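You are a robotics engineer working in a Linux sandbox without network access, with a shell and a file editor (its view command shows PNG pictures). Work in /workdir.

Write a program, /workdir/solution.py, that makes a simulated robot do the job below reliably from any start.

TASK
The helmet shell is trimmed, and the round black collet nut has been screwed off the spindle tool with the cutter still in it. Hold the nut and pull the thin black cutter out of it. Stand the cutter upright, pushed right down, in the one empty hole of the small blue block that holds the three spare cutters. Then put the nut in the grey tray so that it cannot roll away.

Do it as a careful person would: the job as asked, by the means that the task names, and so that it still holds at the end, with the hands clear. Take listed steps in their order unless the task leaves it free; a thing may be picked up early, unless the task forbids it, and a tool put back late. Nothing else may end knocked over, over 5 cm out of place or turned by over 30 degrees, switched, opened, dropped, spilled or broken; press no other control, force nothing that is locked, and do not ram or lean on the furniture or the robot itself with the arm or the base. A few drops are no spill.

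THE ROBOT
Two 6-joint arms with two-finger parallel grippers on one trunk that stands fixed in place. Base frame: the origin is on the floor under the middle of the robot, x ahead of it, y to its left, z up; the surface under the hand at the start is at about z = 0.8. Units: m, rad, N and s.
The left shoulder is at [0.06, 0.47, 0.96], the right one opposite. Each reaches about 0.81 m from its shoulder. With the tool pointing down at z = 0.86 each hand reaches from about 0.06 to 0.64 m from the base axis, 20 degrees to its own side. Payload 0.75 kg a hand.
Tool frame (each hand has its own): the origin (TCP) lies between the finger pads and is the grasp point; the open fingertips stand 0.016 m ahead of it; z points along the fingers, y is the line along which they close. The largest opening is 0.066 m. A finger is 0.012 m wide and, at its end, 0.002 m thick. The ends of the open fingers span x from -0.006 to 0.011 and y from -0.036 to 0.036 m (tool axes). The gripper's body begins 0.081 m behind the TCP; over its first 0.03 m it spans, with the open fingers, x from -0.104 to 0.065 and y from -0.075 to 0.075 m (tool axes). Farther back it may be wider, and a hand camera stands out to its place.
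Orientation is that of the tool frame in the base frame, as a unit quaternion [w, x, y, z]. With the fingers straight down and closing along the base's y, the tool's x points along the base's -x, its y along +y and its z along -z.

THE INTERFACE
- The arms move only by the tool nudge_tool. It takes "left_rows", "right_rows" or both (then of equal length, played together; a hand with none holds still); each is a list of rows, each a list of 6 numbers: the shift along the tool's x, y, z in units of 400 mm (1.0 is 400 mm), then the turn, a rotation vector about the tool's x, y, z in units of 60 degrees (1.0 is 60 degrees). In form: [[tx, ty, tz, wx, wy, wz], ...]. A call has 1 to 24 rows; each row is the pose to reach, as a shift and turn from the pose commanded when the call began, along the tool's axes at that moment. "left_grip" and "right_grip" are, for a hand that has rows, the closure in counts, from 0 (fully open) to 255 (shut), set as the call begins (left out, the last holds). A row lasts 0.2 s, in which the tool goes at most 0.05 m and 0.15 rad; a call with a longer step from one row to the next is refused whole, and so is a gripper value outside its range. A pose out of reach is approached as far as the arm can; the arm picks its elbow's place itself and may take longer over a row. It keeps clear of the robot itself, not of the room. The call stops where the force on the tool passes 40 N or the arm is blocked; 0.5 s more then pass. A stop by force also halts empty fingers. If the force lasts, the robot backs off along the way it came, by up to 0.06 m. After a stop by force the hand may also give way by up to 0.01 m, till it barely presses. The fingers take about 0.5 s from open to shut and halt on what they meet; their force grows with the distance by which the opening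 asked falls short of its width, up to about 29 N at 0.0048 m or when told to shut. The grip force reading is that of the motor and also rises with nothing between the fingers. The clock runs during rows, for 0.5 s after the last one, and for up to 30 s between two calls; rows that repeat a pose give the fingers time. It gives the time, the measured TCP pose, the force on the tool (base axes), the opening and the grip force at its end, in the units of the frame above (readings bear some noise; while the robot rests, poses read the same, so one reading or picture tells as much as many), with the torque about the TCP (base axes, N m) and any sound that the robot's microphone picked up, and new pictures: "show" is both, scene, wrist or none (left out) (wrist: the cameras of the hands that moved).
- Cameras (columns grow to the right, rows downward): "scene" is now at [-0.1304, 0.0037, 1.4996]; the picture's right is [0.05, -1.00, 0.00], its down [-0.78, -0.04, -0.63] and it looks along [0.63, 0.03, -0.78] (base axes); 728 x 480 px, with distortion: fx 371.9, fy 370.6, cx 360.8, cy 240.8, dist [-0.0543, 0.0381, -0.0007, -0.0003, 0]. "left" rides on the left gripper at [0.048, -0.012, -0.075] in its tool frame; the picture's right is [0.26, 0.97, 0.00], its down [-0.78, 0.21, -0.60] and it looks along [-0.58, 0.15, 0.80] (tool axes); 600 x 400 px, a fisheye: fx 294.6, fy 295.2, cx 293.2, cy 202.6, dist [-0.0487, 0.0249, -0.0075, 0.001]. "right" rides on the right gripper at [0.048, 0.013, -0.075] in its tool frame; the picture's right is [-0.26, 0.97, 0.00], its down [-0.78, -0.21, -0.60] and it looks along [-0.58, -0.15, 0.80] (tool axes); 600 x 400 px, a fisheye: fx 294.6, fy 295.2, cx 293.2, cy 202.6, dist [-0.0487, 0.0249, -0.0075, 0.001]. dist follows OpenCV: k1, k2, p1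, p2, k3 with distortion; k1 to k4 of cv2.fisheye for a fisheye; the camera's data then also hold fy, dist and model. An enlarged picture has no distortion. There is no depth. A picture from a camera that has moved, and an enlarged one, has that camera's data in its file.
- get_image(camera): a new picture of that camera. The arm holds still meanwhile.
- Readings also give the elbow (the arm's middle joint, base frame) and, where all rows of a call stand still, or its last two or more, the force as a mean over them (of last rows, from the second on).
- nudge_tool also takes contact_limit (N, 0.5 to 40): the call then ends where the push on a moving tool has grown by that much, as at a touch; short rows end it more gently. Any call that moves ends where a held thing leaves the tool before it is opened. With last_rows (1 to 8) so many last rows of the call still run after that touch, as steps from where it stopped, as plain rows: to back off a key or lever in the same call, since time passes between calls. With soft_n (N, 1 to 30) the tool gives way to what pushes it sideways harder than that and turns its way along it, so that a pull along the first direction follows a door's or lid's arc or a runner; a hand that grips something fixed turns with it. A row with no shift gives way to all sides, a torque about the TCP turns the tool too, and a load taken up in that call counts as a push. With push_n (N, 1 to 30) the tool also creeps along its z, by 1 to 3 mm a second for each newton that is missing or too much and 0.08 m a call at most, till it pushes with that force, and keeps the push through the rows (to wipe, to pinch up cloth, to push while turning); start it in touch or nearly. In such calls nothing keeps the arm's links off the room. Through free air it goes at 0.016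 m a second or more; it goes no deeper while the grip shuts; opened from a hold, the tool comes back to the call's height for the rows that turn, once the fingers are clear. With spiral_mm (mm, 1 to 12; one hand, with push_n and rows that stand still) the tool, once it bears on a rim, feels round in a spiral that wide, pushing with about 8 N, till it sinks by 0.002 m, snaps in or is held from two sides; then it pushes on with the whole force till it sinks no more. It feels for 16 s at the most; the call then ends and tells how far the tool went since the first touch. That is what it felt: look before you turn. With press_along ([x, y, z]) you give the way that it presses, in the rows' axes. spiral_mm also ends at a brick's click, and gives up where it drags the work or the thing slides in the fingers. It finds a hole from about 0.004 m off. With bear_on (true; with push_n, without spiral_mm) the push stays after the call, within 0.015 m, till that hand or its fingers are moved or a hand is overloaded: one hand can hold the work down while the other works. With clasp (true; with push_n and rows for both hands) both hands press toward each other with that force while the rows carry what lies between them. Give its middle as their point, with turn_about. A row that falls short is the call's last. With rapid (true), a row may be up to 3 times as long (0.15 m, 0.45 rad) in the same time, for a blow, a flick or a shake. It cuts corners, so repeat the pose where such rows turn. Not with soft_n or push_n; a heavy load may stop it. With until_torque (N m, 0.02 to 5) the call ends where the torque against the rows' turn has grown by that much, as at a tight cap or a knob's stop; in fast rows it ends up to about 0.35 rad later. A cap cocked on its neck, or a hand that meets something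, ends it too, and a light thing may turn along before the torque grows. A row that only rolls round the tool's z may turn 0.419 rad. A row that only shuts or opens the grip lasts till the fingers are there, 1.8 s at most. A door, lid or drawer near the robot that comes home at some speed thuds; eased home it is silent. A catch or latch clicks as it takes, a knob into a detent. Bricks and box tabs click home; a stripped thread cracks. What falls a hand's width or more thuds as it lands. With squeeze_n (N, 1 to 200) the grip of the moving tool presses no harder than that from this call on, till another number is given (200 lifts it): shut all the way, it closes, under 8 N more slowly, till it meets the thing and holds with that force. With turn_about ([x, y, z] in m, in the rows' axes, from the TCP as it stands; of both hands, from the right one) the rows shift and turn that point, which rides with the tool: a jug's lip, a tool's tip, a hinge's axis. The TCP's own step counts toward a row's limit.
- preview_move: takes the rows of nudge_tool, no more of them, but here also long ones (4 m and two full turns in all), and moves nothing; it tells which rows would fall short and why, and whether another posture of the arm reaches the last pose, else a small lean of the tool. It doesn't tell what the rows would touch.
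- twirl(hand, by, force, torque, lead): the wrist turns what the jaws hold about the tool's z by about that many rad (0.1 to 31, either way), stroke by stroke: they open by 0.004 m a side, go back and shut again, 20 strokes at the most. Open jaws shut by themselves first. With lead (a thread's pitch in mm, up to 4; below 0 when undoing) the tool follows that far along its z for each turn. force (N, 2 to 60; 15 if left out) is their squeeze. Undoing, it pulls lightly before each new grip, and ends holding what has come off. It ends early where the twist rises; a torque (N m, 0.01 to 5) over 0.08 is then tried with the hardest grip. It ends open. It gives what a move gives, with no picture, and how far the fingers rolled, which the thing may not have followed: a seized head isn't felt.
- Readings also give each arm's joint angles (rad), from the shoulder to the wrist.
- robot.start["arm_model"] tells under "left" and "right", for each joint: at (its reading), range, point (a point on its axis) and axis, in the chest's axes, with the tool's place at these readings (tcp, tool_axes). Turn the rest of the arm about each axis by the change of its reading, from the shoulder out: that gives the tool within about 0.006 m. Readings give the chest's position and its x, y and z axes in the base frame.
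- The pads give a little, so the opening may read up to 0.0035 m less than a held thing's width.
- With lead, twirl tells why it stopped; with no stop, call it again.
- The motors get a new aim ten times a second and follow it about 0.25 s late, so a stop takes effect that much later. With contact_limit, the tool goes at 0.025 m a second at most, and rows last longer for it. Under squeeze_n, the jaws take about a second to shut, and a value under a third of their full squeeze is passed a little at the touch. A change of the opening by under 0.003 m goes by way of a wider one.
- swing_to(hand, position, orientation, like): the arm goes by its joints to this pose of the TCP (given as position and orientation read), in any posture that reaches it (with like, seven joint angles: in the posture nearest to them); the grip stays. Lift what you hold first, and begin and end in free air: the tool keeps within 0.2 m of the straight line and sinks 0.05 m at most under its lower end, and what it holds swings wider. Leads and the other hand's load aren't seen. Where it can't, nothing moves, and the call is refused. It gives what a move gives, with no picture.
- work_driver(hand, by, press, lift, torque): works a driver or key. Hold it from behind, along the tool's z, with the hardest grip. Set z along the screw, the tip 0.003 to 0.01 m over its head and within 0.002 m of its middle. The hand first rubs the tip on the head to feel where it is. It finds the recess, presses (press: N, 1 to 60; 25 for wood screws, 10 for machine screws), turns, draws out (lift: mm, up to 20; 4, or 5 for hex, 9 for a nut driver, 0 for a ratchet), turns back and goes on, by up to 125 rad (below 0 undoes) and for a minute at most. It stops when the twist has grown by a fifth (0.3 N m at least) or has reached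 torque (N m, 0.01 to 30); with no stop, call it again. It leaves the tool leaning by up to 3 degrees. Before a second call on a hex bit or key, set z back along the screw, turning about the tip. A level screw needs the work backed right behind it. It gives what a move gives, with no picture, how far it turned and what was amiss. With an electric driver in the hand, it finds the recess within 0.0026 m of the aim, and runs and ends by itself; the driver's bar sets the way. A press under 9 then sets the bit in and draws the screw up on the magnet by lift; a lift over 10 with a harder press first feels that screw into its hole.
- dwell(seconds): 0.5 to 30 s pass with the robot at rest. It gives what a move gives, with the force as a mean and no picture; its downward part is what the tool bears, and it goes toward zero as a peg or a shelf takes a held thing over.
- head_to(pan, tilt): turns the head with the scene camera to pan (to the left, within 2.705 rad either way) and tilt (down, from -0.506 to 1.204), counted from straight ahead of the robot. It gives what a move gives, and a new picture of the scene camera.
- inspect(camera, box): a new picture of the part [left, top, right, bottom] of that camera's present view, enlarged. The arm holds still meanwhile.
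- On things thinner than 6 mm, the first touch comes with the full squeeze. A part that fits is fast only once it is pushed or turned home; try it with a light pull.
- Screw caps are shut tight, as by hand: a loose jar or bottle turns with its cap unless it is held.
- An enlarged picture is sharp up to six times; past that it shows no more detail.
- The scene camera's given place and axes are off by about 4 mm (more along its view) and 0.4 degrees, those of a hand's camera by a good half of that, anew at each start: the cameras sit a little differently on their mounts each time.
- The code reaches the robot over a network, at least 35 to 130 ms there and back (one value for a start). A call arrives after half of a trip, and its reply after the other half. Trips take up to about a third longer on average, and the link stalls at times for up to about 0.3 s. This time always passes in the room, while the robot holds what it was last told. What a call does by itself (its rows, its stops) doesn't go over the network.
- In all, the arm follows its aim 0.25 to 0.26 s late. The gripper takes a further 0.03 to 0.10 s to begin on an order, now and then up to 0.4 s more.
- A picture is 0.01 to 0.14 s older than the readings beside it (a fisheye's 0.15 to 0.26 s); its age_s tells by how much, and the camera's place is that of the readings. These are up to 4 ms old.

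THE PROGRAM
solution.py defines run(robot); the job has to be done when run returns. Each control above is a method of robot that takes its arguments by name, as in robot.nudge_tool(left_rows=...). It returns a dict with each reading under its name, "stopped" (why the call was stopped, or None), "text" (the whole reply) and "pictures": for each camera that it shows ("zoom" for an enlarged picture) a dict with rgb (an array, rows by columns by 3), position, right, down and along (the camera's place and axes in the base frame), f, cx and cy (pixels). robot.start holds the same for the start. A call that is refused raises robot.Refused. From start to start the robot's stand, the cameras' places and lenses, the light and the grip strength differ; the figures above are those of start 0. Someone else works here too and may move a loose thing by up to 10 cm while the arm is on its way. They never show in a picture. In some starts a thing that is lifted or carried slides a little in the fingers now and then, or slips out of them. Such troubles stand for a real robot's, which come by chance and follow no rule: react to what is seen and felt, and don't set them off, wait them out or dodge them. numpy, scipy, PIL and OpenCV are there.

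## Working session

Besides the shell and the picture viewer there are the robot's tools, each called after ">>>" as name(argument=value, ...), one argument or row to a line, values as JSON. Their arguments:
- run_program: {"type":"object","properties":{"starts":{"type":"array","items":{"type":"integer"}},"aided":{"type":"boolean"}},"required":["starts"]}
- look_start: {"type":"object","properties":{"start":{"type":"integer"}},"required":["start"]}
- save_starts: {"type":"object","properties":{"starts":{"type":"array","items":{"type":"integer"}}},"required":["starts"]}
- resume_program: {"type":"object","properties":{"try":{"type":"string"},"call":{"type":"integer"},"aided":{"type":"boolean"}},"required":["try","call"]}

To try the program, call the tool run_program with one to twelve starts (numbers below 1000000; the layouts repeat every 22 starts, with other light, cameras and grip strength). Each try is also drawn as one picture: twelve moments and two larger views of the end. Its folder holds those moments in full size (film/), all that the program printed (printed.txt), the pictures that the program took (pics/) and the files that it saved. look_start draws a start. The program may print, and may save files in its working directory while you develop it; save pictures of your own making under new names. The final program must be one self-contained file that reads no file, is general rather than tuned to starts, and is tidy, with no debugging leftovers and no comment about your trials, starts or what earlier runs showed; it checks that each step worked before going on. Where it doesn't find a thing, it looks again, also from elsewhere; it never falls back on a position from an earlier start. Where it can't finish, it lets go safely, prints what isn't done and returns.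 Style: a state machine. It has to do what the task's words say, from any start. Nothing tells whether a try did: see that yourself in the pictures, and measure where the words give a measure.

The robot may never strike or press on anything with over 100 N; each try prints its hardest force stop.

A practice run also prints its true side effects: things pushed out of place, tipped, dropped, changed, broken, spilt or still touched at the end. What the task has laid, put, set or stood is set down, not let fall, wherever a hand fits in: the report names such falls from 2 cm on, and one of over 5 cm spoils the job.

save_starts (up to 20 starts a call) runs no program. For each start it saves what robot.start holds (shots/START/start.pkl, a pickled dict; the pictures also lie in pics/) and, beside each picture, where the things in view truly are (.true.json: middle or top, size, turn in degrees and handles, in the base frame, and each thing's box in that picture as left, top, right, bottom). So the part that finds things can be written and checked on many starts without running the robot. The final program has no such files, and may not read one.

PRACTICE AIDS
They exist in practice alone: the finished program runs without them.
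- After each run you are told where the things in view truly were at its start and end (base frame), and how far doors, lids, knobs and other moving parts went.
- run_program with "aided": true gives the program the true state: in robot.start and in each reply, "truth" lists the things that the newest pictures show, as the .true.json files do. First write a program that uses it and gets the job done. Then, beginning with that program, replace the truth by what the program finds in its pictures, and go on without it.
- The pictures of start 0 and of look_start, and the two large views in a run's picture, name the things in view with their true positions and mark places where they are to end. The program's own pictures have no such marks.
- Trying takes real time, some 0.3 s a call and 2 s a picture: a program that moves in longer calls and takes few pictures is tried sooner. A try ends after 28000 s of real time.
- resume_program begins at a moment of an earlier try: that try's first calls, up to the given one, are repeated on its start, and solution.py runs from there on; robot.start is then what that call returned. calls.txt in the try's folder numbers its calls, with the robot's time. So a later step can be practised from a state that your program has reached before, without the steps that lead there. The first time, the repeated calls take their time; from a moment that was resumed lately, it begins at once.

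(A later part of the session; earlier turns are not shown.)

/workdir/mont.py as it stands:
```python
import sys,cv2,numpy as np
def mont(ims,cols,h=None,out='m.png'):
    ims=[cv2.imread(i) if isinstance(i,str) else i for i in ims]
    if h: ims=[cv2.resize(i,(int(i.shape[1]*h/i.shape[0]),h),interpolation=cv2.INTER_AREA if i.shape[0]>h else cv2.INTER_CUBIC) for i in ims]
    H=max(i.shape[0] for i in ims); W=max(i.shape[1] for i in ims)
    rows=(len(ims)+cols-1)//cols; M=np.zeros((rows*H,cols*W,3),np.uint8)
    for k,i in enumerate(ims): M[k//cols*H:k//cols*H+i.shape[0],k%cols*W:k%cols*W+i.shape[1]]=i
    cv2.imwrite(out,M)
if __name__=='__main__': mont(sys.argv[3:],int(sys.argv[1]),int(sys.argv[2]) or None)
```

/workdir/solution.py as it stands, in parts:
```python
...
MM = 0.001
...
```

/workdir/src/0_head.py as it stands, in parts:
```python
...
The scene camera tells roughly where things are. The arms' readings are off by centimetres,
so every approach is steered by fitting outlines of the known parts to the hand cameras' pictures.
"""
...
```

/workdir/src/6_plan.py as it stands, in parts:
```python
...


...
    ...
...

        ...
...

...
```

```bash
        view = enlarge(self.link, "scene", low, high, 1500)
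        for hand in self.hands:
            view.cover(Shape([hand.hull(hand.opening)]), view.camera.inverse() @ hand.pose(), int(view.f / 50))
        return view


E
cat > src/5_scene.py <<'E'
# ---------------------------------------------------------------- how things stand

BASE = Pose(np.zeros(3))
TABLE_TOP = (BASE, cuboid((0, 900), (-600, 600), (700, 800)))
FURNITURE = [(BASE, cuboid((600, 900), (-600, 600), (800, 940))),
             (BASE, cuboid((640, 900), (-600, 600), (800, 1200))),
             (BASE, cuboid((-100, 210), (-600, 600), (800, 835)))]


def locate(eye, view, shape, attitudes):
    """Search the overview for a small part, then look closely; gives its pose, the score and the close view."""
    rough, _ = find_resting(view, shape, attitudes, WORK_AREA)
    middle = np.r_[(rough @ shape.points.mean(axis=0))[:2], TABLE]
    close = eye.view_of(middle + cuboid((-55, 55), (-55, 55), (0, 50)))
    return *find_resting(close, shape, attitudes, middle + np.outer([-1, 1], [0.025, 0.025, 0])), close


def find_cutter_head(view, pose, spread):
    """The cutter's pose near this one by the outline of its collar and flutes, and the fit's score."""
    to_camera = view.camera.inverse()
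    fit = Fit(view, [CUTTER_HEAD], lambda x: to_camera @ pose.moved(x), np.diag(spread) ** 2).refine((7, 5, 3, 3))
    dev_fit('head', None, fit)
    return pose.moved(fit.x), fit.score


class Scene:
    """What one survey has found. The cutter is in the "nut", "hand" or "block", or on the "table"."""

    def __init__(self, earlier=None, cutter_in=None):
        self.block = self.tray = self.nut = self.cutter = self.hole = None
        self.cutter_in = cutter_in
        self.hole_offset = None if earlier is None else earlier.block.R @ earlier.hole

    def missing(self):
        found = {"block": self.block, "nut": self.nut, "tray": self.tray, "cutter": self.cutter_in}
        return [name for name, value in found.items() if value is None]

    def observe(self, eye):
        """Look through this camera for all that is still missing."""
        view = eye.view_of(np.array(list(itertools.product(*WORK_AREA.T))))
        to_camera = view.camera.inverse()
        for name, shape, find in (("block", BLOCK, self.find_block), ("nut", NUT, self.find_nut),
                                  ("tray", TRAY, self.find_tray)):
            if getattr(self, name) is None:
                find(eye, view)
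            if getattr(self, name) is not None:
                view.cover(shape, to_camera @ getattr(self, name), 2)
        if self.missing() == ["cutter"]:
            self.find_loose_cutter(eye, view)
        if not self.missing() and self.in_tray(self.nut.p):
            self.nut = self.nut.shifted(UP * TRAY_FLOOR)

    def find_block(self, eye, view):
        """The empty hole is the one over which the block's blue top shows."""
        block, score = find_resting(view, BLOCK, FLAT, WORK_AREA)
        above = np.array(HOLES)[:, None] + np.linspace(8, 16, 5)[:, None] * MM * UP
        pixels = view.pixels(view.camera.inverse() @ block @ above)
        blue = view.sample(view.layers["blue"], pixels).mean(axis=1)
        note('block', score, block.p * 1e3, heading_of(block.R[:, 0]), blue * 100)
        if score < 0.7 or view.sample(view.clear, pixels).min() < 1:
            return
        if blue.max() > 0.4:
            self.block, self.hole = block, HOLES[blue.argmax()]
        elif self.hole_offset is not None:
            self.block, self.hole = block, min(HOLES, key=lambda at: np.linalg.norm(block.R @ at - self.hole_offset))
            self.cutter_in = self.cutter_in or "block"

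    def find_nut(self, eye, view):
        nut, score, close = locate(eye, view, NUT, NUT_ATTITUDES)
        note('nut', score, nut.p * 1e3, nut.axis * 100)
        if score < 0.65:
            return
        self.nut = nut
        if self.cutter_in is None:
            close.cover(NUT, close.camera.inverse() @ nut, 2)
            if find_cutter_head(close, nut @ Pose(UP * CUTTER_SEAT), [1 * MM] * 3 + [0.05] * 3)[1] > 0.55:
                self.cutter_in = "nut"

    def find_tray(self, eye, view):
        tray, score = find_resting(view, TRAY, FLAT, WORK_AREA)
        note('tray', score, tray.p * 1e3, heading_of(tray.R[:, 0]))
        if score > 0.45:
            self.tray = tray

    def find_loose_cutter(self, eye, view):
        cutter, score, _ = locate(eye, view, CUTTER, CUTTER_ATTITUDES)
        note('cutter', score, cutter.p * 1e3, heading_of(cutter.axis))
        if score > 0.65:
            self.cutter, self.cutter_in = cutter, "table"

    def in_tray(self, point):
        return (np.abs(self.tray.inverse() @ point)[:2] < TRAY.points.max(axis=0)[:2]).all()

    @property
    def nut_shape(self):
        return NUT_WITH_CUTTER if self.cutter_in == "nut" else NUT

    @property
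    def mouth(self):
        """The middle of the hole's mouth."""
        return self.block @ self.hole

    def obstacles(self, target):
        """All that a hand should keep off while it deals with the target, as poses with boxes."""
        filled = [at for at in HOLES if at is not self.hole or (self.cutter_in == "block" and target != "cutter")]
        boxes = FURNITURE + [(self.block, BLOCK.points)] + [(self.tray, wall) for wall in TRAY.parts]
        boxes += [(self.block, cuboid((-5, 5), (-5, 5), (0, 28)) + at) for at in filled]
        return boxes if target == "nut" else boxes + [(self.nut, NUT.points)]


E
cat > src/6_plan.py <<'E'
# ---------------------------------------------------------------- choosing poses

PINCH = np.array([3, 0, 8]) * MM  # where things are taken between the pads, in tool axes
NUT_GRIP = 14 * MM                # height on the nut at which it is taken
CUTTER_GRIP = 43 * MM             # and on the cutter, by its flutes
WIDE, NARROW = Arm.FULL_OPENING, 16 * MM
HOLD_LEAN, PULL_LEAN = 52, 50
AMPLE_ROOM = 20 * MM
WORK_SPOTS = [np.array([x, y, TABLE]) for x in (0.31, 0.34, 0.37) for y in np.arange(-0.08, 0.17, 0.03)]


def pinching(point, heading, lean):
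    R = leaning(heading, lean)
    return Pose(point - R @ PINCH, R)


def backed(pose, back, up=0.0):
    return pose.shifted(UP * up - pose.axis * back)


def standoff(pose):
    return backed(pose, 0.11, 0.03)


def fan(heading, widest, step=10):
    """Headings to either side of this one, the nearest first."""
    return heading + np.array(sorted(range(-widest, widest + 1, step), key=abs))


def clearance(points, obstacles):
    """The least distance from the points to any obstacle; it is negative inside one."""
    least = np.inf
    for pose, box in obstacles:
        local = pose.inverse() @ points
        outside = np.maximum(box.min(axis=0) - local, local - box.max(axis=0))
        least = min(least, (np.linalg.norm(outside.clip(0), axis=1) + outside.max(axis=1).clip(None, 0)).min())
    return least


def roomiest(options):
    """Of (room, choice) pairs in order of liking, the first with ample room, or else the one with clearly most."""
    best = (-np.inf, None)
    for option in options:
        if option[0] >= AMPLE_ROOM:
            return option
        if option[0] > best[0] + 1 * MM:
            best = option
    return best


class Planner:
    """Chooses hands and poses that are in reach and have room, for dealing with one target."""

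    def __init__(self, scene, left, right, target):
        self.scene, self.left, self.right, self.target = scene, left, right, target
        self.obstacles = scene.obstacles(target)
        self.opening = WIDE if target == "nut" else NARROW

    def room(self, hand, pose, opening, slack=0.17):
        """The hand's clearance at pose and on its way there; minus infinity if it is out of reach."""
        if not (hand.reaches(pose, slack) and hand.reaches(standoff(pose), slack)):
            return -np.inf
        hull = hand.hull(opening)
        return clearance(np.vstack([backed(pose, back) @ hull for back in (0, 0.03, 0.06)]), self.obstacles)

    def pinch(self, hand, point, lean, headings=None):
        if headings is None:
            headings = fan(heading_of(point - hand.chain.shoulder), 60)
        poses = (pinching(point, heading, lean) for heading in headings)
        return roomiest((self.room(hand, pose, self.opening), pose) for pose in poses)

    def transfer(self, hand, taking, putting):
        """The room for taking a thing and putting it down, each given as a pinch, and the hand with both poses."""
        room, take = self.pinch(hand, *taking)
        if take is None:
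            return room, None
        room_there, put = self.pinch(hand, *putting)
        return min(room, room_there), (hand, take, put)

    def decide(self, options):
        room, choice = roomiest(options)
        if room < -2 * MM:
            raise Setback(f"no hand can get at the {self.target}")
        return choice

    def stance(self, spot, slack):
        """The room for both hands about a nut at spot, and their poses for holding it and for pulling."""
        def option(heading):
            hold = pinching(spot + UP * NUT_GRIP, heading + 150, HOLD_LEAN)
            pull = pinching(spot + UP * (CUTTER_SEAT + CUTTER_GRIP), heading, PULL_LEAN)
            return min(self.room(self.right, hold, WIDE, slack), self.room(self.left, pull, NARROW, slack)), (hold, pull)

        return roomiest(option(heading) for heading in (-25, -35, -15, -45))

    def work_spot(self):
        """A place near the nut where both hands have room."""
        spots = sorted(WORK_SPOTS, key=lambda spot: np.linalg.norm(spot - self.scene.nut.p))
        return self.decide((self.stance(spot, 0.28)[0], spot) for spot in spots)

    def moving_nut(self, goal):
        """How to take the standing nut to goal."""
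        grip = self.scene.nut @ (UP * NUT_HEIGHT / 2) + UP * (NUT_GRIP - NUT_HEIGHT / 2)
        return self.decide(self.transfer(hand, (grip, lean), (goal + UP * NUT_GRIP, lean))
                           for hand in (self.right, self.left) for lean in (30, 22, 38, 15, 46))

    def raising(self, grip, heading, hands, lean):
        """The room, hand and pose for taking a lying part so that it is upright once the hand has this lean."""
        options = ((hand, self.pinch(hand, grip, lean - 90, [heading])) for hand in hands)
        return roomiest((room, (hand, take)) for hand, (room, take) in options)

    def turning(self, grip, heading, hands, lean):
        """How to lay a lying part down anew, so that it can be raised from there."""
        spots = sorted((np.r_[spot[:2], grip[2]] for spot in WORK_SPOTS), key=lambda spot: np.linalg.norm(spot - grip))
        places = ((spot, goal) for spot in spots[::2] for goal in fan(heading, 160, 40))
        good = (place for place in places
                if all(self.raising(place[0], place[1] + off, hands, lean)[0] >= AMPLE_ROOM for off in (0, -15, 15)))
        ways = [(hand, flip, tilt) for hand in (self.left, self.right) for tilt in (0, 15, -15, 30, -30) for flip in (0, 180)]
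        ways = [(hand, flip, tilt) for hand, flip, tilt in ways if self.pinch(hand, grip, tilt, [heading + flip])[0] > -2 * MM]
        return self.decide(self.transfer(hand, (grip, tilt, [heading + flip]), (spot, tilt, [goal + flip]))
                           for spot, goal in itertools.islice(good, 12) for hand, flip, tilt in ways)

    def hole_heading(self, pose_for):
        """The left hand's heading for working at the hole: square to the block if that has room."""
        square = (heading_of(self.scene.block.R[:, 1]) + 90) % 180 - 90
        return self.decide((self.room(self.left, pose_for(heading), NARROW) + 10 * MM, heading)
                           for heading in fan(square, 75, 15))


E
cat > src/7_task.py <<'E'
# ---------------------------------------------------------------- the job

MOST_SETBACKS, MOST_STATES = 12, 60
LIFTS = np.arange(15, 130, 15) * MM


def between_pads(pose):
    """A round part's pose in tool axes, once the shutting fingers have centred it."""
    return Pose(pose.p * [1, 0, 1], turn_onto(pose.axis, pose.axis * [1, 0, 1]) @ pose.R)


class Job:
    """The state machine. Each state is a method that does one step, checks it and returns the next state.

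    A state that fails raises Setback, which leads to recover and from there to a fresh survey."""

    def __init__(self, robot):
        self.link = Link(robot)
        self.left, self.right = self.hands = Hand(self.link, "left"), Hand(self.link, "right")
        self.head = Head(self.link, self.hands)
        self.scene = None
        self.held = self.held_cov = None  # the free cutter's pose in the left hand's tool axes
        self.uncalibrated = list(self.hands)
        self.cutter_seated = self.nut_stowed = False

    def planner(self, target):
        return Planner(self.scene, self.left, self.right, target)

    # ------------------------------------------------------------ motions

    def park(self, hand):
        """Back out along the fingers and go where the hand hides nothing from the head."""
        pose, side = hand.pose(), 1 if hand is self.left else -1
        if pose.p[2] < TABLE + 0.11:
            hand.move(backed(pose, 0.04), 0.08)
            hand.move(backed(pose, 0.05, max(0.0, TABLE + 0.09 - pose.p[2])))
        goal = Pose([0.27, side * 0.37, 1.03], leaning(0, 10))
        if np.linalg.norm(hand.pose().p - goal.p) > 0.04:
            hand.move(goal)

    def close_in(self, hand, grasp, name, shapes, pose, near):
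        """Go to near before the grasp, steering by the sight of the part at pose."""
        hand.move(standoff(grasp), rest=2)
        hand.sight(name, shapes, pose)
        hand.move(backed(grasp, near), 0.1, rest=2)
        hand.sight(name, shapes, pose)

    def grasp(self, hand, name, width, pose):
        """Shut the fingers on the part at pose; gives its pose in tool axes."""
        hand.grip(0)
        note('grasp', name, hand.side, hand.opening)
        if not hand.holds(width):
            raise Setback(f"the fingers missed the {name}")
        return between_pads(hand.pose().inverse() @ pose)

    def take_nut(self, hand, take):
        hand.grip(WIDE)
        self.close_in(hand, take, "nut", [self.scene.nut_shape], self.scene.nut, 0.055)
        hand.settle(take)
        return self.grasp(hand, "nut", NUT_WIDTH, self.scene.nut)

    def take_lying_cutter(self, hand, take):
        hand.grip(NARROW)
        self.close_in(hand, take, "cutter", [CUTTER], self.scene.cutter, 0.04)
        hand.settle(take.shifted(UP * 6 * MM))
        if not hand.lower(take.shifted(-UP * 15 * MM)):
            raise Setback("the fingertips did not meet the table")
        hand.relax()
        note('touch', (hand.pose().p - take.p) * 1e3)
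        return self.grasp(hand, "cutter", CUTTER_WIDTH, self.scene.cutter)

    def carry(self, hand, goal, name, load):
        """Carry the load (points in tool axes) to just above goal, no higher than the things on the way ask for."""
        width = hand.opening
        points, obstacles = np.vstack([hand.hull(width), load]), self.scene.obstacles(name) + [TABLE_TOP]
        lifts = [next((h for h in LIFTS if clearance(pose @ points + UP * h, obstacles) > 11 * MM), LIFTS[-1])
                 for pose in hand.way_to(goal)]
        lifts = maximum_filter1d(lifts, 3)
        note('carry', lifts * 1e3)
        hand.move(hand.pose().shifted(UP * lifts[0]), 0.06)
        hand.move(goal.shifted(UP * lifts[-1]), 0.12, rest=2, arch=lifts - np.linspace(lifts[0], lifts[-1], len(lifts)))
        if not hand.holds(width):
            raise Setback(f"the {name} has slipped out")

    def set_down(self, hand, goal, opening):
        hand.move(goal.shifted(UP * 7 * MM), 0.06)
        if not hand.lower(goal.shifted(-UP * 18 * MM)):
            raise Setback("there was nothing to set the load on")
        note('down', (hand.pose().p - goal.p) * 1e3)
        hand.relax()
        hand.grip(opening)
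        self.park(hand)

    def move_nut(self, hand, take, put):
        note('nut by', hand.side, describe(take), describe(put))
        in_tool = self.take_nut(hand, take)
        self.carry(hand, put, "nut", in_tool @ self.scene.nut_shape.points)
        self.set_down(hand, put, WIDE)

    def over_hole(self, heading, height):
        """The left hand's pose that holds the cutter upright with its foot so high above the hole."""
        R = leaning(heading, PULL_LEAN)
        R = turn_onto(R @ self.held.axis, UP) @ R
        return Pose(self.scene.mouth + UP * height - R @ self.held.p, R)

    def depth_in_hole(self):
        return (self.scene.mouth - self.left.pose() @ self.held.p)[2]

    def push_home(self):
        """Press the cutter down in its hole and let go of it."""
        hand = self.left
        hand.push(-UP * 14)
        hand.relax()
        self.held = None
        hand.grip(NARROW)
        hand.move(backed(hand.pose(), 0.04), 0.05)

    # ------------------------------------------------------------ looking

    def lookouts(self):
        """Cameras to look through, each brought into place when its turn comes."""
        for pan, tilt in ((0.0, 0.88), (0.1, 0.98)):
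            self.head.aim(pan, tilt)
            yield self.head
        for hand, side in ((self.left, 1), (self.right, -1)):
            if not hand.shut:
                for x, y in ((0.36, 0.12), (0.28, 0.06)):
                    hand.move(Pose([x, side * y, 1.05], leaning(0, 10)), rest=2)
                    yield hand
                self.park(hand)

    def sight_cutter(self, view):
        """Find how the cutter sits between the left hand's fingers: as before, or else slid along the pads."""
        to_camera = self.left.mount.inverse()
        pivot = self.held @ Pose(UP * CUTTER_GRIP)

        def in_tool(x):
            return pivot.moved(x) @ Pose(-UP * CUTTER_GRIP)

        def fitted(spread, slide):
            fit = Fit(view, [CUTTER], lambda x: to_camera @ in_tool(x), self.held_cov + np.diag(spread) ** 2)
            fit.x[:3] = pivot.axis * slide * MM
            return fit.refine()

        firm = fitted([0.2 * MM, 0.1 * MM, 0.2 * MM, 0.003, 0.005, 0.003], 0)
        slid = max((fitted([3 * MM, 0.3 * MM, 3 * MM, 0.01, 0.15, 0.01], slide) for slide in (0, -3, 3, -6, 6, -9)),
                   key=lambda fit: fit.score)
        fit = firm if firm.score > slid.score - 0.05 and firm.surprise < 4 else slid
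        dev_fit('firm' if fit is firm else 'slid', self.left, fit)
        if fit.score < 0.6:
            raise Setback("the cutter is not seen in the fingers")
        self.held, self.held_cov = in_tool(fit.x), fit.cov

    def sight_hole(self, margin):
        """Find both the held cutter and the block in one picture."""
        hand, scene = self.left, self.scene
        view = hand.view_of(np.vstack([scene.block @ BLOCK.points, hand.pose() @ self.held.p]), margin)
        self.sight_cutter(view)
        view.cover(CUTTER, hand.mount.inverse() @ self.held, 3)
        hand.sight("block", [BLOCK, Shape([HOLE + scene.hole])], scene.block, view)

    # ------------------------------------------------------------ states

    def prepare(self):
        for hand in list(self.uncalibrated):
            self.park(hand)
            if not hand.calibrate_camera():
                hand.move(Pose(hand.pose().p * [1.2, 0.6, 1], leaning(0, 0)))
                raise Setback("the fingertips are not seen")
            self.uncalibrated.remove(hand)
        return self.survey

    def survey(self):
        """Find all four things, from as many places as that takes."""
        scene = Scene(self.scene, None if self.held is None else "hand")
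        for eye in self.lookouts():
            scene.observe(eye)
            if not scene.missing():
                if eye is not self.head:
                    self.park(eye)
                self.scene = scene
                return self.choose
        raise Setback("not seen: the " + " and the ".join(scene.missing()))

    def choose(self):
        scene = self.scene
        self.cutter_seated &= scene.cutter_in == "block"
        self.nut_stowed &= scene.in_tray(scene.nut.p) and not on_its_side(scene.nut)
        if scene.cutter_in == "hand":
            return self.stand_cutter
        if scene.cutter_in == "table":
            return self.pick_up_cutter
        if scene.cutter_in == "block" and not self.cutter_seated:
            return self.check_cutter
        if on_its_side(scene.nut):
            return self.stand_nut
        if scene.cutter_in == "nut":
            return self.pull_cutter if self.planner("nut").stance(scene.nut.p, 0.15)[0] > 10 * MM else self.fetch_nut
        return None if self.nut_stowed else self.stow_nut

    def fetch_nut(self):
        """Bring the nut to where both hands can get at it."""
        planner = self.planner("nut")
        self.move_nut(*planner.moving_nut(planner.work_spot()))
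        return self.survey

    def pull_cutter(self):
        """The right hand holds the nut down on the table while the left one draws the cutter up and out."""
        left, right, nut = self.left, self.right, self.scene.nut
        hold, pull = self.planner("nut").stance(nut.p, 0.15)[1]
        left.grip(NARROW)
        self.close_in(left, pull, "nut", [NUT_WITH_CUTTER], nut, 0.045)
        left.move(standoff(pull))
        in_tool = self.take_nut(right, hold)
        centred = np.r_[(right.pose() @ in_tool.p)[:2], nut.p[2]]
        right.push(-UP * 14)
        pull = pull.shifted(centred - nut.p)
        left.move(backed(pull, 0.03), 0.08)
        left.settle(pull, speed=0.04)
        held = self.grasp(left, "cutter", CUTTER_WIDTH, Pose(centred + UP * CUTTER_SEAT))

        def drawn():
            return left.pose().p[2] - pull.p[2] - (right.pose().p[2] - hold.p[2])

        for rise in range(15, 70, 10):
            left.move(pull.shifted(UP * rise * MM), 0.03)
            note('pull', drawn() * 1e3, left.opening, right.opening)
            if drawn() > 18 * MM:
                break
        if drawn() < 15 * MM or not (left.holds(CUTTER_WIDTH) and right.holds(NUT_WIDTH)):
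            raise Setback("the cutter did not come out of the nut")
        self.held, self.held_cov = held, np.diag([1 * MM, 0.3 * MM, 1 * MM, 0.015, 0.02, 0.015]) ** 2
        left.move(pull.shifted(UP * 26 * MM - unit(pull.axis * [1, 1, 0]) * 0.04), 0.08)
        right.relax()
        right.grip(WIDE)
        self.park(right)
        return self.stand_cutter

    def stand_cutter(self):
        """Steer the cutter's foot into the hole by sight; if it lands on the rim, lift it and look again."""
        hand = self.left
        heading = self.planner("cutter").hole_heading(lambda heading: self.over_hole(heading, -HOLE_DEPTH))
        before = self.over_hole(heading, 0).shifted(-yaw(heading)[:, 0] * 0.07)
        self.carry(hand, before, "cutter", self.held @ CUTTER.points)
        dev_drop(self, 'before')
        self.sight_cutter(hand.view_of(hand.pose() @ self.held @ CUTTER.points))
        note('held', heading, self.held.p * 1e3, self.held.axis * 100)
        self.sight_hole(50)
        hand.move(self.over_hole(heading, 14 * MM), 0.08)
        dev_drop(self, 'over')
        for _ in range(5):
            hand.settle(self.over_hole(heading, 7 * MM))
            self.sight_hole(15)
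            hand.settle(self.over_hole(heading, 3 * MM), 0.8 * MM, tries=2)
            note('foot', (hand.pose() @ self.held.p - self.scene.mouth) * 1e3)
            hand.lower(self.over_hole(heading, -HOLE_DEPTH))
            note('lowered', (hand.pose() @ self.held.p - self.scene.mouth) * 1e3)
            if self.depth_in_hole() > 10 * MM:
                self.push_home()
                return self.check_cutter
        raise Setback("the cutter does not go into the hole")

    def check_cutter(self):
        """Measure how deep the cutter stands, and push again if it is not right down."""
        hand, scene = self.left, self.scene
        scene.cutter_in = "block"
        home = Pose(scene.mouth - UP * HOLE_DEPTH)
        grip = home @ (UP * CUTTER_GRIP)
        heading = self.planner("cutter").hole_heading(lambda heading: pinching(grip, heading, PULL_LEAN))
        take = pinching(grip, heading, PULL_LEAN)
        if np.linalg.norm(hand.pose().p - take.p) > 0.08:
            hand.grip(NARROW)
            self.close_in(hand, take, "block", [BLOCK], scene.block, 0.04)
        view = hand.view_of(scene.block @ BLOCK.points)
        hand.sight("block", [BLOCK], scene.block, view)
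        view.camera = hand.pose() @ hand.mount
        cutter, score = max((find_cutter_head(view, home.shifted(UP * rise * MM), [1 * MM, 1 * MM, 3 * MM] + [0.04] * 3)
                             for rise in (0, 4, 8, 12)), key=lambda found: found[1])
        note('seated', score, (cutter.p - home.p) * 1e3, cutter.axis * 100)
        if score < 0.55:
            raise Setback("the cutter is not seen in its hole")
        if cutter.p[2] - home.p[2] > 2.5 * MM:
            hand.settle(pinching(cutter @ (UP * CUTTER_GRIP), heading, PULL_LEAN), speed=0.04)
            self.grasp(hand, "cutter", CUTTER_WIDTH, cutter)
            hand.lower(hand.pose().shifted(home.p - cutter.p))
            self.push_home()
            return self.check_cutter
        self.cutter_seated = True
        self.park(hand)
        return self.survey

    def stow_nut(self):
        self.move_nut(*self.planner("nut").moving_nut(self.scene.tray.p + UP * TRAY_FLOOR))
        self.nut_stowed = True
        return self.survey

    def stand_nut(self):
        """Set a nut that lies on its side on its foot, turning it on the table first if need be."""
        planner, nut = self.planner("nut"), self.scene.nut
        pose = nut @ (UP * NUT_GRIP), heading_of(nut.axis), self.hands, HOLD_LEAN
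        room, raising = planner.raising(*pose)
        if room > 5 * MM:
            hand, take = raising
            put = planner.decide(planner.pinch(hand, spot + UP * NUT_GRIP, HOLD_LEAN) for spot in [planner.work_spot()])
            self.move_nut(hand, take, put)
        else:
            self.move_nut(*planner.turning(*pose))
        return self.survey

    def pick_up_cutter(self):
        """Take up a cutter that has fallen, turning it on the table first if need be."""
        planner, cutter = self.planner("cutter"), self.scene.cutter
        pose = cutter @ (UP * CUTTER_GRIP) + UP * 5.5 * MM, heading_of(cutter.axis), [self.left], 60
        room, raising = planner.raising(*pose)
        if room > 5 * MM:
            note('raise', describe(raising[1]))
            self.held = self.take_lying_cutter(*raising)
            self.held_cov = np.diag([2 * MM, 0.3 * MM, 2 * MM, 0.02, 0.06, 0.02]) ** 2
            return self.stand_cutter
        hand, take, put = planner.turning(*pose)
        note('turn', hand.side, describe(take), describe(put))
        self.carry(hand, put, "cutter", self.take_lying_cutter(hand, take) @ CUTTER.points)
        self.set_down(hand, put, NARROW)
        return self.survey

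    def recover(self):
        """Keep hold of a free cutter, set down whatever else the fingers have, and get clear."""
        if not self.left.holds(CUTTER_WIDTH):
            self.held = None
        for hand in self.hands:
            if hand is self.left and self.held is not None:
                hand.move(hand.pose().shifted(UP * (TABLE + 0.07 - (hand.pose() @ self.held.p)[2])), 0.06)
                hand.move(Pose([0.36, 0.38, hand.pose().p[2]], self.over_hole(10, 0).R), 0.1)
            else:
                self.let_go(hand)
            hand.doubt()
        return self.prepare

    def let_go(self, hand):
        if hand.shut and hand.opening > 1.5 * MM:
            hand.lower(hand.pose().shifted(UP * (TABLE - 5 * MM - hand.pose().p[2])))
            hand.relax()
            hand.grip(min(WIDE, hand.opening + 2 * NARROW))
        self.park(hand)
        if hand.shut:
            hand.grip(WIDE)

    def give_up(self):
        self.held = None
        for hand in self.hands:
            try:
                self.let_go(hand)
            except Setback as setback:
                print(f"While letting go: {setback}.")
        steps = {"the cutter does not stand in the block": self.cutter_seated, "the nut is not in the tray": self.nut_stowed}
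        print("Not done: " + ("; ".join(step for step, done in steps.items() if not done) or "the last check") + ".")


def run(robot):
    job, setbacks = Job(robot), 0
    state = job.prepare
    for _ in range(MOST_STATES):
        try:
            note('==', state.__name__)
            state = state()
        except Setback as setback:
            print(f"Setback in {state.__name__}: {setback}.")
            note('SETBACK', setback)
            state, setbacks = job.recover, setbacks + 1
        if state is None:
            print("Done: the cutter stands in the block and the nut stands in the tray.")
            return
        if setbacks > MOST_SETBACKS:
            break
    job.give_up()
E
rm src/5_task.py
cat > build.sh <<'E'
cd /workdir; cat src/[0-7]_*.py src/dev.py > solution.py
E
cat >> src/dev.py <<'E'

def dev_drop(job, where):
    pass
E
sh build.sh; cat > b9.py <<'E'
import os,time,sys; os.makedirs('/tmp/w',exist_ok=True); src=open('/workdir/solution.py').read(); os.chdir('/tmp/w'); exec(src)
import pickle
start=pickle.load(open(f'/workdir/shots/0/start.pkl','rb'))
class R: pass
r=R(); r.start=start; j=Job(r)
for y0 in (0,-0.05,0.05):
    s=j.scene=Scene(None,'nut'); s.nut=Pose([0.47,y0,0.8]); s.block=Pose([0.45,y0+0.17,0.8],yaw(90)); s.tray=Pose([0.45,y0-0.19,0.8],yaw(90)); s.hole=HOLES[0]
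    P=j.planner('nut'); t=time.time(); print('stance here',P.stance(s.nut.p,0.15)[0]); spot=P.work_spot(); print(spot*1e3,P.stance(spot,0.28)[0],time.time()-t)
    t=time.time(); h,a,b=P.moving_nut(spot); print(h.side,describe(a),describe(b),time.time()-t)
    s.nut=Pose(spot); s.cutter_in='block'; P=j.planner('nut'); t=time.time(); h,a,b=P.moving_nut(s.tray.p+UP*0.004); print(h.side,describe(a),describe(b),P.room(h,b,WIDE),time.time()-t)
    P=j.planner('cutter'); print([round(P.room(j.left,pinching(s.mouth+UP*0.021,h,50),NARROW)*1e3,1) for h in (0,-15,15,-30,30)])
    for x in (0.31,0.34,0.37,0.40): print(x,[f'{max(-1,j.planner("nut").stance(np.array([x,y,0.8]),0.15)[0])*1e3:.0f}/{max(-1,j.planner("nut").stance(np.array([x,y,0.8]),0.28)[0])*1e3:.0f}'.replace('-1000','x') for y in np.arange(-0.08,0.17,0.03)])
E
python3 b9.py
```

```text
stance here -inf
[310.  70. 800.] 0.02399865627967585 1.070122241973877
right ([468.6  -0.2 822.4] h9 l30) ([309.4  68.7 822.4] h65 l30) 0.07648348808288574
right ([309.9  69.8 822.5] h65 l22) ([ 449.8 -190.   826.5] h6 l22) 0.02422970264212097 0.19286084175109863
[np.float64(7.2), np.float64(4.0), np.float64(9.3), np.float64(0.1), np.float64(10.3)]
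0.31 ['-1/-1', '-1/-1', '5/5', '19/8', '29/13', '24/24', '31/31', '30/x', '30/x']
0.34 ['-1/-1', '0/0', '-0/-1', '1/-1', '13/5', '24/18', '27/x', '13/x', 'x/x']
0.37 ['-1/-1', '-1/-1', '0/0', '-1/-1', '5/-1', '18/x', '7/x', 'x/x', 'x/x']
0.4 ['-1/-1', '-1/-1', '-1/-1', '-1/-1', '-1/x', '15/x', 'x/x', 'x/x', 'x/x']
stance here -0.0014255712625248496
[340.  10. 800.] 0.027195796866853212 0.582514762878418
right ([468.7 -50.4 822.4] h16 l30) ([339.3   8.8 822.4] h60 l30) 0.05662798881530762
right ([339.3   8.8 822.4] h60 l30) ([ 448.6 -240.   826.4] h1 l30) 0.020763047219704553 0.05971121788024902
[np.float64(7.2), np.float64(4.0), np.float64(9.3), np.float64(0.1), np.float64(10.3)]
0.31 ['1/1', '14/14', '29/8', '27/27', '31/31', '22/22', '22/22', '22/x', '29/x']
0.34 ['0/0', '1/-1', '5/5', '27/27', '25/25', '25/17', '17/x', '-1/x', 'x/x']
0.37 ['1/1', '-1/-1', '5/1', '25/17', '16/13', '1/x', '-11/x', 'x/x', 'x/x']
0.4 ['-1/-1', '-1/-1', '5/1', '17/12', '-2/x', '-14/x', 'x/x', 'x/x', 'x/x']
stance here -inf
[310. 100. 800.] 0.029219650932532728 1.027693510055542
left ([469.   51.  822.4] h-46 l30) ([309.4 101.3 822.4] h-66 l30) 0.32469844818115234
right ([309.4  98.7 822.4] h66 l30) ([ 448.6 -140.   826.4] h0 l30) 0.020988017553328537 0.08261346817016602
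[np.float64(7.2), np.float64(4.0), np.float64(9.3), -inf, np.float64(10.3)]
0.31 ['-1/-1', '-1/-1', '-1/-1', '0/-1', '8/8', '25/8', '29/29', '30/x', '32/x']
0.34 ['-1/-1', '-1/-1', '-1/-1', '0/0', '1/-1', '1/-1', '6/x', '24/x', 'x/x']
0.37 ['2/2', '-1/-1', '-1/-1', '-1/-1', '-1/-1', '-1/x', '5/x', 'x/x', 'x/x']
0.4 ['-1/-1', '-1/-1', '-1/-1', '-1/-1', '-1/x', '-1/x', 'x/x', 'x/x', 'x/x']
```

```bash
cd /workdir && cat > ed.py <<'E'
def sub(path, old, new):
    s=open(path).read(); assert s.count(old)==1,(path,old,s.count(old)); open(path,'w').write(s.replace(old,new))
E
python3 - <<'E'
from ed import sub
sub('src/6_plan.py','def roomiest(options):','def roomiest(options, ample=AMPLE_ROOM):')
sub('src/6_plan.py','if option[0] >= AMPLE_ROOM:','if option[0] >= ample:')
sub('src/6_plan.py','''    def decide(self, options):
        room, choice = roomiest(options)''','''    def decide(self, options, ample=AMPLE_ROOM):
        room, choice = roomiest(options, ample)''')
sub('src/6_plan.py','''        return self.decide((self.room(self.left, pose_for(heading), NARROW) + 10 * MM, heading)
                           for heading in fan(square, 75, 15))''','''        options = ((self.room(self.left, pose_for(heading), NARROW), heading) for heading in fan(square, 75, 15))
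        return self.decide(options, ample=5 * MM)''')
E
sh build.sh; python3 -c "import ast;ast.parse(open('solution.py').read())"
```

```text
(no output)
```

>>> run_program(
  starts=[2,5,7],
)

```text
start 2: the program ran to its end; ended at 277 s after 180 calls; force stops 0; side effects: none; picture: runs/012_start2/film.png
truly, at the start (base frame, m): collet nut middle [0.47, 0.05, 0.812], turned -90.0 degrees; black router burr middle [0.47, 0.05, 0.839], turned -90.0 degrees; fourth burr stand hole top [0.45, 0.175, 0.808], turned -90.0 degrees; scrap tray middle [0.45, -0.14, 0.822], turned -90.0 degrees; thick router burr middle [0.45, 0.205, 0.833], turned -90.0 degrees; slim router burr middle [0.45, 0.235, 0.833], turned -90.0 degrees; burr stand middle [0.45, 0.22, 0.815], turned -90.0 degrees; medium router burr middle [0.45, 0.265, 0.833], turned -90.0 degrees; toggle clamp lever middle [0.629, -0.247, 0.917], turned to -0.0 degrees (shut 0.0, open 62.0); spindle tool middle [0.69, 0.191, 0.867], turned 0.0 degrees
truly, at the end (base frame, m): collet nut middle [0.463, -0.136, 0.816], turned -169.0 degrees; black router burr middle [0.449, 0.176, 0.833], turned -69.0 degrees; fourth burr stand hole top [0.45, 0.176, 0.808], turned -90.0 degrees; scrap tray middle [0.455, -0.138, 0.822], turned -90.0 degrees; medium router burr middle [0.45, 0.266, 0.833], turned -90.0 degrees; slim router burr middle [0.45, 0.236, 0.833], turned -90.0 degrees; thick router burr middle [0.45, 0.206, 0.833], turned -90.0 degrees; burr stand middle [0.45, 0.221, 0.815], turned -90.0 degrees; toggle clamp lever middle [0.629, -0.247, 0.917], turned to -0.0 degrees (shut 0.0, open 62.0)
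truly, parts that move: toggle clamp lever turns from 0 (shut) to 62 (open) degrees: -0 at the start, -0 to -0 on the way, -0 at the end; toggle clamp arm turns from -1 (shut) to 100 (open) degrees: 0 at the start, 0 to 0 on the way, 0 at the end
Setback in stand_nut: the nut is not where it was seen.
Done: the cutter stands in the block and the nut stands in the tray.

start 5: the program ran to its end; ended at 329 s after 220 calls; force stops 0; side effects: none; picture: runs/012_start5/film.png
truly, at the start (base frame, m): collet nut middle [0.47, 0.05, 0.812], turned -90.0 degrees; black router burr middle [0.47, 0.05, 0.839], turned -90.0 degrees; fourth burr stand hole top [0.45, 0.175, 0.808], turned -90.0 degrees; scrap tray middle [0.45, -0.14, 0.822], turned -90.0 degrees; thick router burr middle [0.45, 0.205, 0.833], turned -90.0 degrees; slim router burr middle [0.45, 0.235, 0.833], turned -90.0 degrees; burr stand middle [0.45, 0.22, 0.815], turned -90.0 degrees; medium router burr middle [0.45, 0.265, 0.833], turned -90.0 degrees; toggle clamp lever middle [0.629, -0.247, 0.917], turned to -0.0 degrees (shut 0.0, open 62.0)
truly, at the end (base frame, m): collet nut middle [0.45, -0.136, 0.816], turned -134.0 degrees; black router burr middle [0.452, 0.174, 0.833], turned -40.0 degrees; fourth burr stand hole top [0.451, 0.174, 0.808], turned -89.0 degrees; scrap tray middle [0.452, -0.139, 0.822], turned -90.0 degrees; medium router burr middle [0.45, 0.264, 0.833], turned -89.0 degrees; slim router burr middle [0.451, 0.234, 0.833], turned -89.0 degrees; thick router burr middle [0.451, 0.204, 0.833], turned -89.0 degrees; burr stand middle [0.451, 0.219, 0.815], turned -89.0 degrees; toggle clamp lever middle [0.629, -0.247, 0.917], turned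 to -0.0 degrees (shut 0.0, open 62.0)
truly, parts that move: toggle clamp lever turns from 0 (shut) to 62 (open) degrees: -0 at the start, -0 to -0 on the way, -0 at the end; toggle clamp arm turns from -1 (shut) to 100 (open) degrees: 0 at the start, 0 to 0 on the way, 0 at the end
Setback in pick_up_cutter: no hand can get at the cutter.
Setback in fetch_nut: the left arm was stopped: stopped in row 7 (left hand): the held thing left the tool; the commanded pose is now the measured one.
Setback in pick_up_cutter: no hand can get at the cutter.
Setback in pick_up_cutter: no hand can get at the cutter.
Setback in pick_up_cutter: no hand can get at the cutter.
Setback in pick_up_cutter: no hand can get at the cutter.
Setback in pick_up_cutter: no hand can get at the cutter.
Done: the cutter stands in the block and the nut stands in the tray.

start 7: the program ran to its end; ended at 445 s after 253 calls; force stops 0; side effects: none; picture: runs/012_start7/film.png
truly, at the start (base frame, m): collet nut middle [0.47, -0.05, 0.812], turned -90.0 degrees; black router burr middle [0.47, -0.05, 0.839], turned -90.0 degrees; fourth burr stand hole top [0.45, 0.075, 0.808], turned -90.0 degrees; scrap tray middle [0.45, -0.24, 0.822], turned -90.0 degrees; thick router burr middle [0.45, 0.105, 0.833], turned -90.0 degrees; slim router burr middle [0.45, 0.135, 0.833], turned -90.0 degrees; medium router burr middle [0.45, 0.165, 0.833], turned -90.0 degrees; burr stand middle [0.45, 0.12, 0.815], turned -90.0 degrees; toggle clamp lever middle [0.629, -0.347, 0.917], turned to -0.0 degrees (shut 0.0, open 62.0); toggle clamp arm middle [0.768, -0.347, 0.916], turned to 0.0 degrees (shut -1.0, open 100.0)
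truly, at the end (base frame, m): collet nut middle [0.458, -0.231, 0.816], turned -104.0 degrees; black router burr middle [0.449, 0.073, 0.833], turned -33.0 degrees; fourth burr stand hole top [0.449, 0.074, 0.808], turned -90.0 degrees; scrap tray middle [0.45, -0.239, 0.822], turned -90.0 degrees; medium router burr middle [0.45, 0.164, 0.833], turned -90.0 degrees; slim router burr middle [0.45, 0.134, 0.833], turned -90.0 degrees; thick router burr middle [0.45, 0.104, 0.833], turned -90.0 degrees; burr stand middle [0.45, 0.119, 0.815], turned -90.0 degrees; toggle clamp lever middle [0.629, -0.347, 0.917], turned to -0.0 degrees (shut 0.0, open 62.0)
truly, parts that move: toggle clamp lever turns from 0 (shut) to 62 (open) degrees: -0 at the start, -0 to -0 on the way, -0 at the end; toggle clamp arm turns from -1 (shut) to 100 (open) degrees: 0 at the start, 0 to 0 on the way, 0 at the end
Setback in stand_nut: the nut is not where it was seen.
Setback in stand_nut: the nut is not where it was seen.
Setback in stand_nut: the nut is not where it was seen.
Setback in stand_nut: the nut is not where it was seen.
Setback in stand_nut: the nut is not where it was seen.
Setback in stand_nut: the nut is not where it was seen.
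Setback in stand_nut: the nut is not where it was seen.
Setback in stand_nut: the nut is not where it was seen.
Setback in stand_nut: the nut is not where it was seen.
Setback in stand_nut: the nut is not where it was seen.
Not done: the nut is not in the tray.
```

```bash
cd /workdir && grep -vE "fit (left|right)" runs/012_start2/notes.txt | cut -c1-170; echo; grep -E "head|nut [01]|cutter [01]|tray" runs/012_start5/notes.txt | cut -c1-150 | head -40; grep -E " nut [01]" runs/012_start7/notes.txt | grep -v fit | cut -c1-150
```

```text
[0] == prepare
[4] == survey
[6] block 0.978 [453.1 224.3 800. ] 90.201 [72.7 -8.7 -5.  -5.4]
[7] nut 0.961 [472.1  52.9 800. ] [  0.   0. 100.]
[7] fit  head 1.00 s0.3 [0.2 0.1 0.2] [ 0.3 -0.   0.1]
[7] tray 0.756 [ 452.7 -135.9  800. ] 90.543
[7] == choose
[7] == fetch_nut
[7] nut by left ([471.1  53.9 822.4] h-45 l30) ([309.7 101.4 822.4] h-76 l30)
[15] grasp nut left 0.041
[15] carry [15. 15. 15. 15. 15. 15. 15. 15. 15. 15. 15. 15. 15.]
[23] down [ 0.8 -2.3  0.4]
[29] == survey
[30] block 0.989 [453.1 224.3 800. ] 90.222 [73.9 -7.1 -4.2 -6.6]
[31] nut 0.851 [314.2  98.6 800. ] [  0.   0. 100.]
[31] fit  head 1.00 s0.2 [-0.  -0.2 -0. ] [ 0.2 -0.3 -0.1]
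[31] tray 0.77 [ 452.6 -135.9  800. ] 90.524
[31] == choose
[31] == pull_cutter
[46] grasp nut right 0.04
[51] grasp cutter left 0.005
[52] pull 15.088 0.005 0.04
[53] pull 24.802 0.005 0.04
[60] == stand_cutter
[60] carry [15. 15. 15. 15. 15. 15. 15. 15. 15. 15. 15. 15. 15.]
[63] held 0.222 [34.4  0.3 37.7] [-73.7  -0.4 -67.6]
[69] foot [ 0.4 -0.9  2.9]
[78] lowered [ -0.3   0.7 -21.7]
[82] == check_cutter
[83] fit  head 0.98 s0.4 [-0.4 -0.1 -0.3] [ 0.2 -0.3  0. ]
[83] fit  head 0.65 s0.5 [0.2 0.2 0.7] [ 0.5  0.6 -0. ]
[83] fit  head 0.51 s0.6 [ 0.2  0.1 -1.1] [ 0.5  0.8 -0. ]
[83] fit  head 0.36 s1.0 [-0.1 -0.1 -3. ] [0.3 0.1 0. ]
[83] seated 0.982 [-0.4 -0.1 -0.3] [ -0.6  -0.3 100. ]
[86] == survey
[87] block 1.0 [452.8 225.1 800. ] 89.992 [ 14.5  -7.5  -1.9 -18.9]
[88] nut 0.897 [317.4 100.6 800. ] [  0.   0. 100.]
[88] tray 0.759 [ 452.5 -135.9  800. ] 90.593
[88] == choose
[88] == stow_nut
[88] nut by right ([316.8  99.3 822.4] h66 l30) ([ 451.1 -135.9  826.4] h0 l30)
[98] grasp nut right 0.04
[98] carry [15. 15. 15. 15. 30. 60. 60. 60. 60. 60. 30. 15. 15.]
[109] down [1.7 2.1 0.1]
[114] == survey
[115] block 1.0 [452.8 225.1 800. ] 89.967 [ 14.8  -9.5  -3.2 -19.5]
[116] nut 0.485 [521.5 -65.2 821. ] [-3.6 99.9  0. ]
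[116] tray 0.858 [ 453.8 -135.2  800. ] 90.491
[119] nut 0.471 [520.8 -42.7 821. ] [  6.1 -99.8   0. ]
[122] nut 0.8 [ 449.8 -112.1  821. ] [ 56.9 -82.2   0. ]
[123] == choose
[123] == stand_nut
[123] nut by right ([ 459.5 -126.1  833. ] h0 l0) ([311.3  12.7 833. ] h0 l0)
[126] SETBACK the nut is not where it was seen
[126] == recover
[127] == prepare
[127] == survey
[129] block 1.0 [452.9 225.1 800. ] 89.998 [ 18.3 -10.1  -2.5 -12.9]
[130] nut 0.485 [521.5 -65.2 821. ] [-3.4 99.9  0. ]
[130] tray 0.815 [ 453.7 -135.2  800. ] 90.173
[133] nut 0.471 [520.7 -42.6 821. ] [  5.  -99.9   0. ]
[136] nut 0.0 [ 313.2 -168.5  800. ] [  0.   0. 100.]
[139] nut 0.153 [398.4 -67.8 821. ] [-99.3  12.2   0. ]
[143] nut 0.988 [ 446.4 -130.9  823.6] [   0.   -0. -100.]
[144] == choose
[144] == stow_nut
[144] nut by right ([ 446.2 -130.9  826.5] h1 l22) ([ 453.5 -135.3  826.5] h10 l22)
[151] grasp nut right 0.04
[151] carry [15. 15. 15. 15. 15. 15. 15. 15. 15. 15. 15. 15. 15.]
[158] down [1.9 1.9 0.8]
[163] == survey
[165] block 1.0 [452.7 224.9 800. ] 89.947 [ 14.1 -16.6  -4.7 -13.3]
[166] nut 0.485 [525.2 -64.  821. ] [-4.  99.9  0. ]
[166] tray 0.847 [ 457.3 -134.1  800. ] 90.521
[169] nut 0.471 [524.4 -41.4 821. ] [  5.4 -99.9   0. ]
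[172] nut 0.0 [ 311.4 -142.6  800. ] [  0.   0. 100.]
[175] nut 0.107 [389.4 -65.4 821. ] [ 97.7 -21.4   0. ]
[179] nut 0.928 [ 437.4 -127.5  823.6] [   0.   -0. -100.]
[180] == choose

[7] nut 0.948 [464.   61.1 823.6] [   0.   -0. -100.]
[7] fit  head 0.11 s0.5 [-0.3  0.1 -0.2] [0.4 1.  0. ]
[7] tray 0.799 [ 446.5 -124.7  800. ] 90.409
[8] cutter 0.357 [ 374.4 -223.3  803.5] 90.346
[11] cutter 0.197 [ 373.4 -223.1  803.5] 92.404
[14] cutter 0.317 [479.6  -0.8 803.5] 146.34
[17] cutter 0.854 [446.5  38.3 803.5] 2.34
[21] nut 0.896 [467.6  61.5 800. ] [  0.   0. 100.]
[21] fit  head 1.00 s0.3 [0.1 0.  0.1] [ 0.5 -0.2  0.1]
[21] tray 0.84 [ 445.7 -124.4  800. ] 90.104
[24] fit left nut 0.94 s1.8 [ 0.5  0.1  0.1 -4.9  3.  -2. ] [-0.6 -2.5  1. ]
[26] fit left nut 0.89 s0.6 [ 0.   0.1 -0.2  0.2  0.1 -0.6] [ 0.9  0.5 -0.8]
[38] nut 0.886 [442.4  60.2 823.6] [   0.   -0. -100.]
[38] fit  head 0.10 s0.8 [-0.4 -0.1 -0.3] [-0.3  1.6  0. ]
[38] tray 0.774 [ 446.2 -124.9  800. ] 90.117
[39] cutter 0.101 [ 376.  -223.9  803.5] 99.158
[42] cutter 0.169 [ 373.5 -223.   803.5] 92.232
[45] cutter 0.524 [432.8  31.4 803.5] -19.852
[48] cutter 0.765 [423.7  36.1 803.5] 2.096
[52] nut 0.911 [442.3  60.3 823.6] [  -0.   -0. -100.]
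[52] fit  head 0.10 s0.9 [-0.4 -0.3 -0.3] [-1.1  1.6 -0. ]
[52] tray 0.83 [ 447.1 -125.1  800. ] 90.238
[53] cutter 0.068 [ 402.8 -157.8  803.5] 169.366
[56] cutter 0.236 [ 372.3 -173.1  803.5] -89.259
[59] cutter 0.673 [489.1  11.3 803.5] 160.766
[63] nut 0.886 [442.6  60.3 823.6] [  -0.   -0. -100.]
[63] fit  head 0.10 s0.8 [-0.4 -0.1 -0.3] [-0.4  1.6 -0. ]
[63] tray 0.854 [ 447.3 -125.3  800. ] 90.167
[64] cutter 0.386 [ 374.8 -223.1  803.5] 90.653
[67] cutter 0.183 [ 371.3 -173.6  803.5] -86.686
[70] cutter 0.723 [496.2   9.  803.5] 161.152
[74] nut 0.899 [442.4  60.3 823.6] [  -0.   -0. -100.]
[74] fit  head 0.11 s0.7 [-0.3 -0.1 -0.3] [-0.6  1.3 -0. ]
[74] tray 0.858 [ 447.3 -125.2  800. ] 90.057
[75] cutter 0.471 [505.8 -35.8 803.5] -0.247
[78] cutter 0.236 [ 372.4 -173.4  803.5] -89.015
[81] cutter 0.667 [489.3  11.9 803.5] 160.85
[85] nut 0.886 [442.4  60.3 823.6] [   0.   -0. -100.]
[85] fit  head 0.10 s0.8 [-0.3 -0.3 -0.3] [-1.   1.4  0. ]
[85] tray 0.847 [ 447.3 -125.1  800. ] 90.224
[7] nut 0.948 [475.4 -51.1 800. ] [  0.   0. 100.]
[33] nut 0.859 [340.4  13.8 800. ] [  0.   0. 100.]
[90] nut 0.906 [338.8  13.3 823.6] [  -0.   -0. -100.]
[114] nut 0.391 [ 523.4 -152.6  821. ] [ 10.1 -99.5   0. ]
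[117] nut 0.384 [ 524.2 -152.8  821. ] [ 10.  -99.5   0. ]
[120] nut 0.761 [ 460.5 -201.2  821. ] [ 40.6 -91.4   0. ]
[130] nut 0.371 [ 523.  -152.9  821. ] [ 12.2 -99.3   0. ]
[133] nut 0.37 [ 524.2 -152.7  821. ] [  9.6 -99.5   0. ]
[136] nut 0.809 [ 447.9 -205.2  821. ] [ 39.5 -91.9   0. ]
[144] nut 0.386 [ 523.  -152.7  821. ] [ 11.3 -99.4   0. ]
[147] nut 0.37 [ 524.2 -152.7  821. ] [ 10.  -99.5   0. ]
[150] nut 0.859 [ 445.7 -205.1  821. ] [ 40.7 -91.4   0. ]
[158] nut 0.386 [ 523.2 -152.8  821. ] [ 11.5 -99.3   0. ]
[161] nut 0.361 [ 524.2 -152.8  821. ] [  9.7 -99.5   0. ]
[164] nut 0.809 [ 446.2 -207.   821. ] [ 41.5 -91.    0. ]
[172] nut 0.386 [ 523.2 -152.9  821. ] [ 12.2 -99.2   0. ]
[175] nut 0.384 [ 524.3 -152.8  821. ] [ 10.  -99.5   0. ]
[178] nut 0.845 [ 445.9 -206.9  821. ] [ 41.2 -91.1   0. ]
[186] nut 0.371 [ 523.2 -153.   821. ] [ 12.3 -99.2   0. ]
[189] nut 0.37 [ 523.9 -153.1  821. ] [ 13.2 -99.1   0. ]
[192] nut 0.794 [ 445.8 -206.2  821. ] [ 48.4 -87.5   0. ]
[200] nut 0.386 [ 523.1 -152.8  821. ] [ 11.3 -99.4   0. ]
[203] nut 0.384 [ 524.1 -152.8  821. ] [ 10.2 -99.5   0. ]
[206] nut 0.855 [ 445.9 -207.2  821. ] [ 42.4 -90.6   0. ]
[214] nut 0.371 [ 523.1 -152.9  821. ] [ 12.2 -99.2   0. ]
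[217] nut 0.384 [ 524.2 -152.7  821. ] [  9.9 -99.5   0. ]
[220] nut 0.85 [ 446.5 -205.6  821. ] [ 41.7 -90.9   0. ]
[228] nut 0.386 [ 523. -153.  821.] [ 12.4 -99.2   0. ]
[231] nut 0.37 [ 524.2 -152.8  821. ] [ 10.  -99.5   0. ]
[234] nut 0.822 [ 446.8 -207.3  821. ] [ 41.  -91.2   0. ]
[242] nut 0.371 [ 523.1 -152.9  821. ] [ 12.3 -99.2   0. ]
[245] nut 0.384 [ 524.1 -152.8  821. ] [ 10.1 -99.5   0. ]
[248] nut 0.851 [ 445.9 -205.3  821. ] [ 41.1 -91.2   0. ]
```

```bash
cd /workdir && cat > pk.py <<'E'
"""pk.py RUN h cols idx... : montage of logged pictures by (1-based) call number"""
import sys,pickle,cv2
from mont import mont
start,log=pickle.load(open(f'/workdir/runs/{sys.argv[1]}/log.pkl','rb'))
ims=[]
for i in sys.argv[4:]:
    for p in log[int(i)-1][2]['pictures'].values():
        im=p['rgb'][...,::-1].copy(); cv2.putText(im,i,(5,25),0,0.8,(0,0,255),2); ims.append(im)
mont(ims,int(sys.argv[3]),int(sys.argv[2]))
E
python3 pk.py 012_start2 400 3 115 116 30 31 121 142
```

```text
(no output)
```

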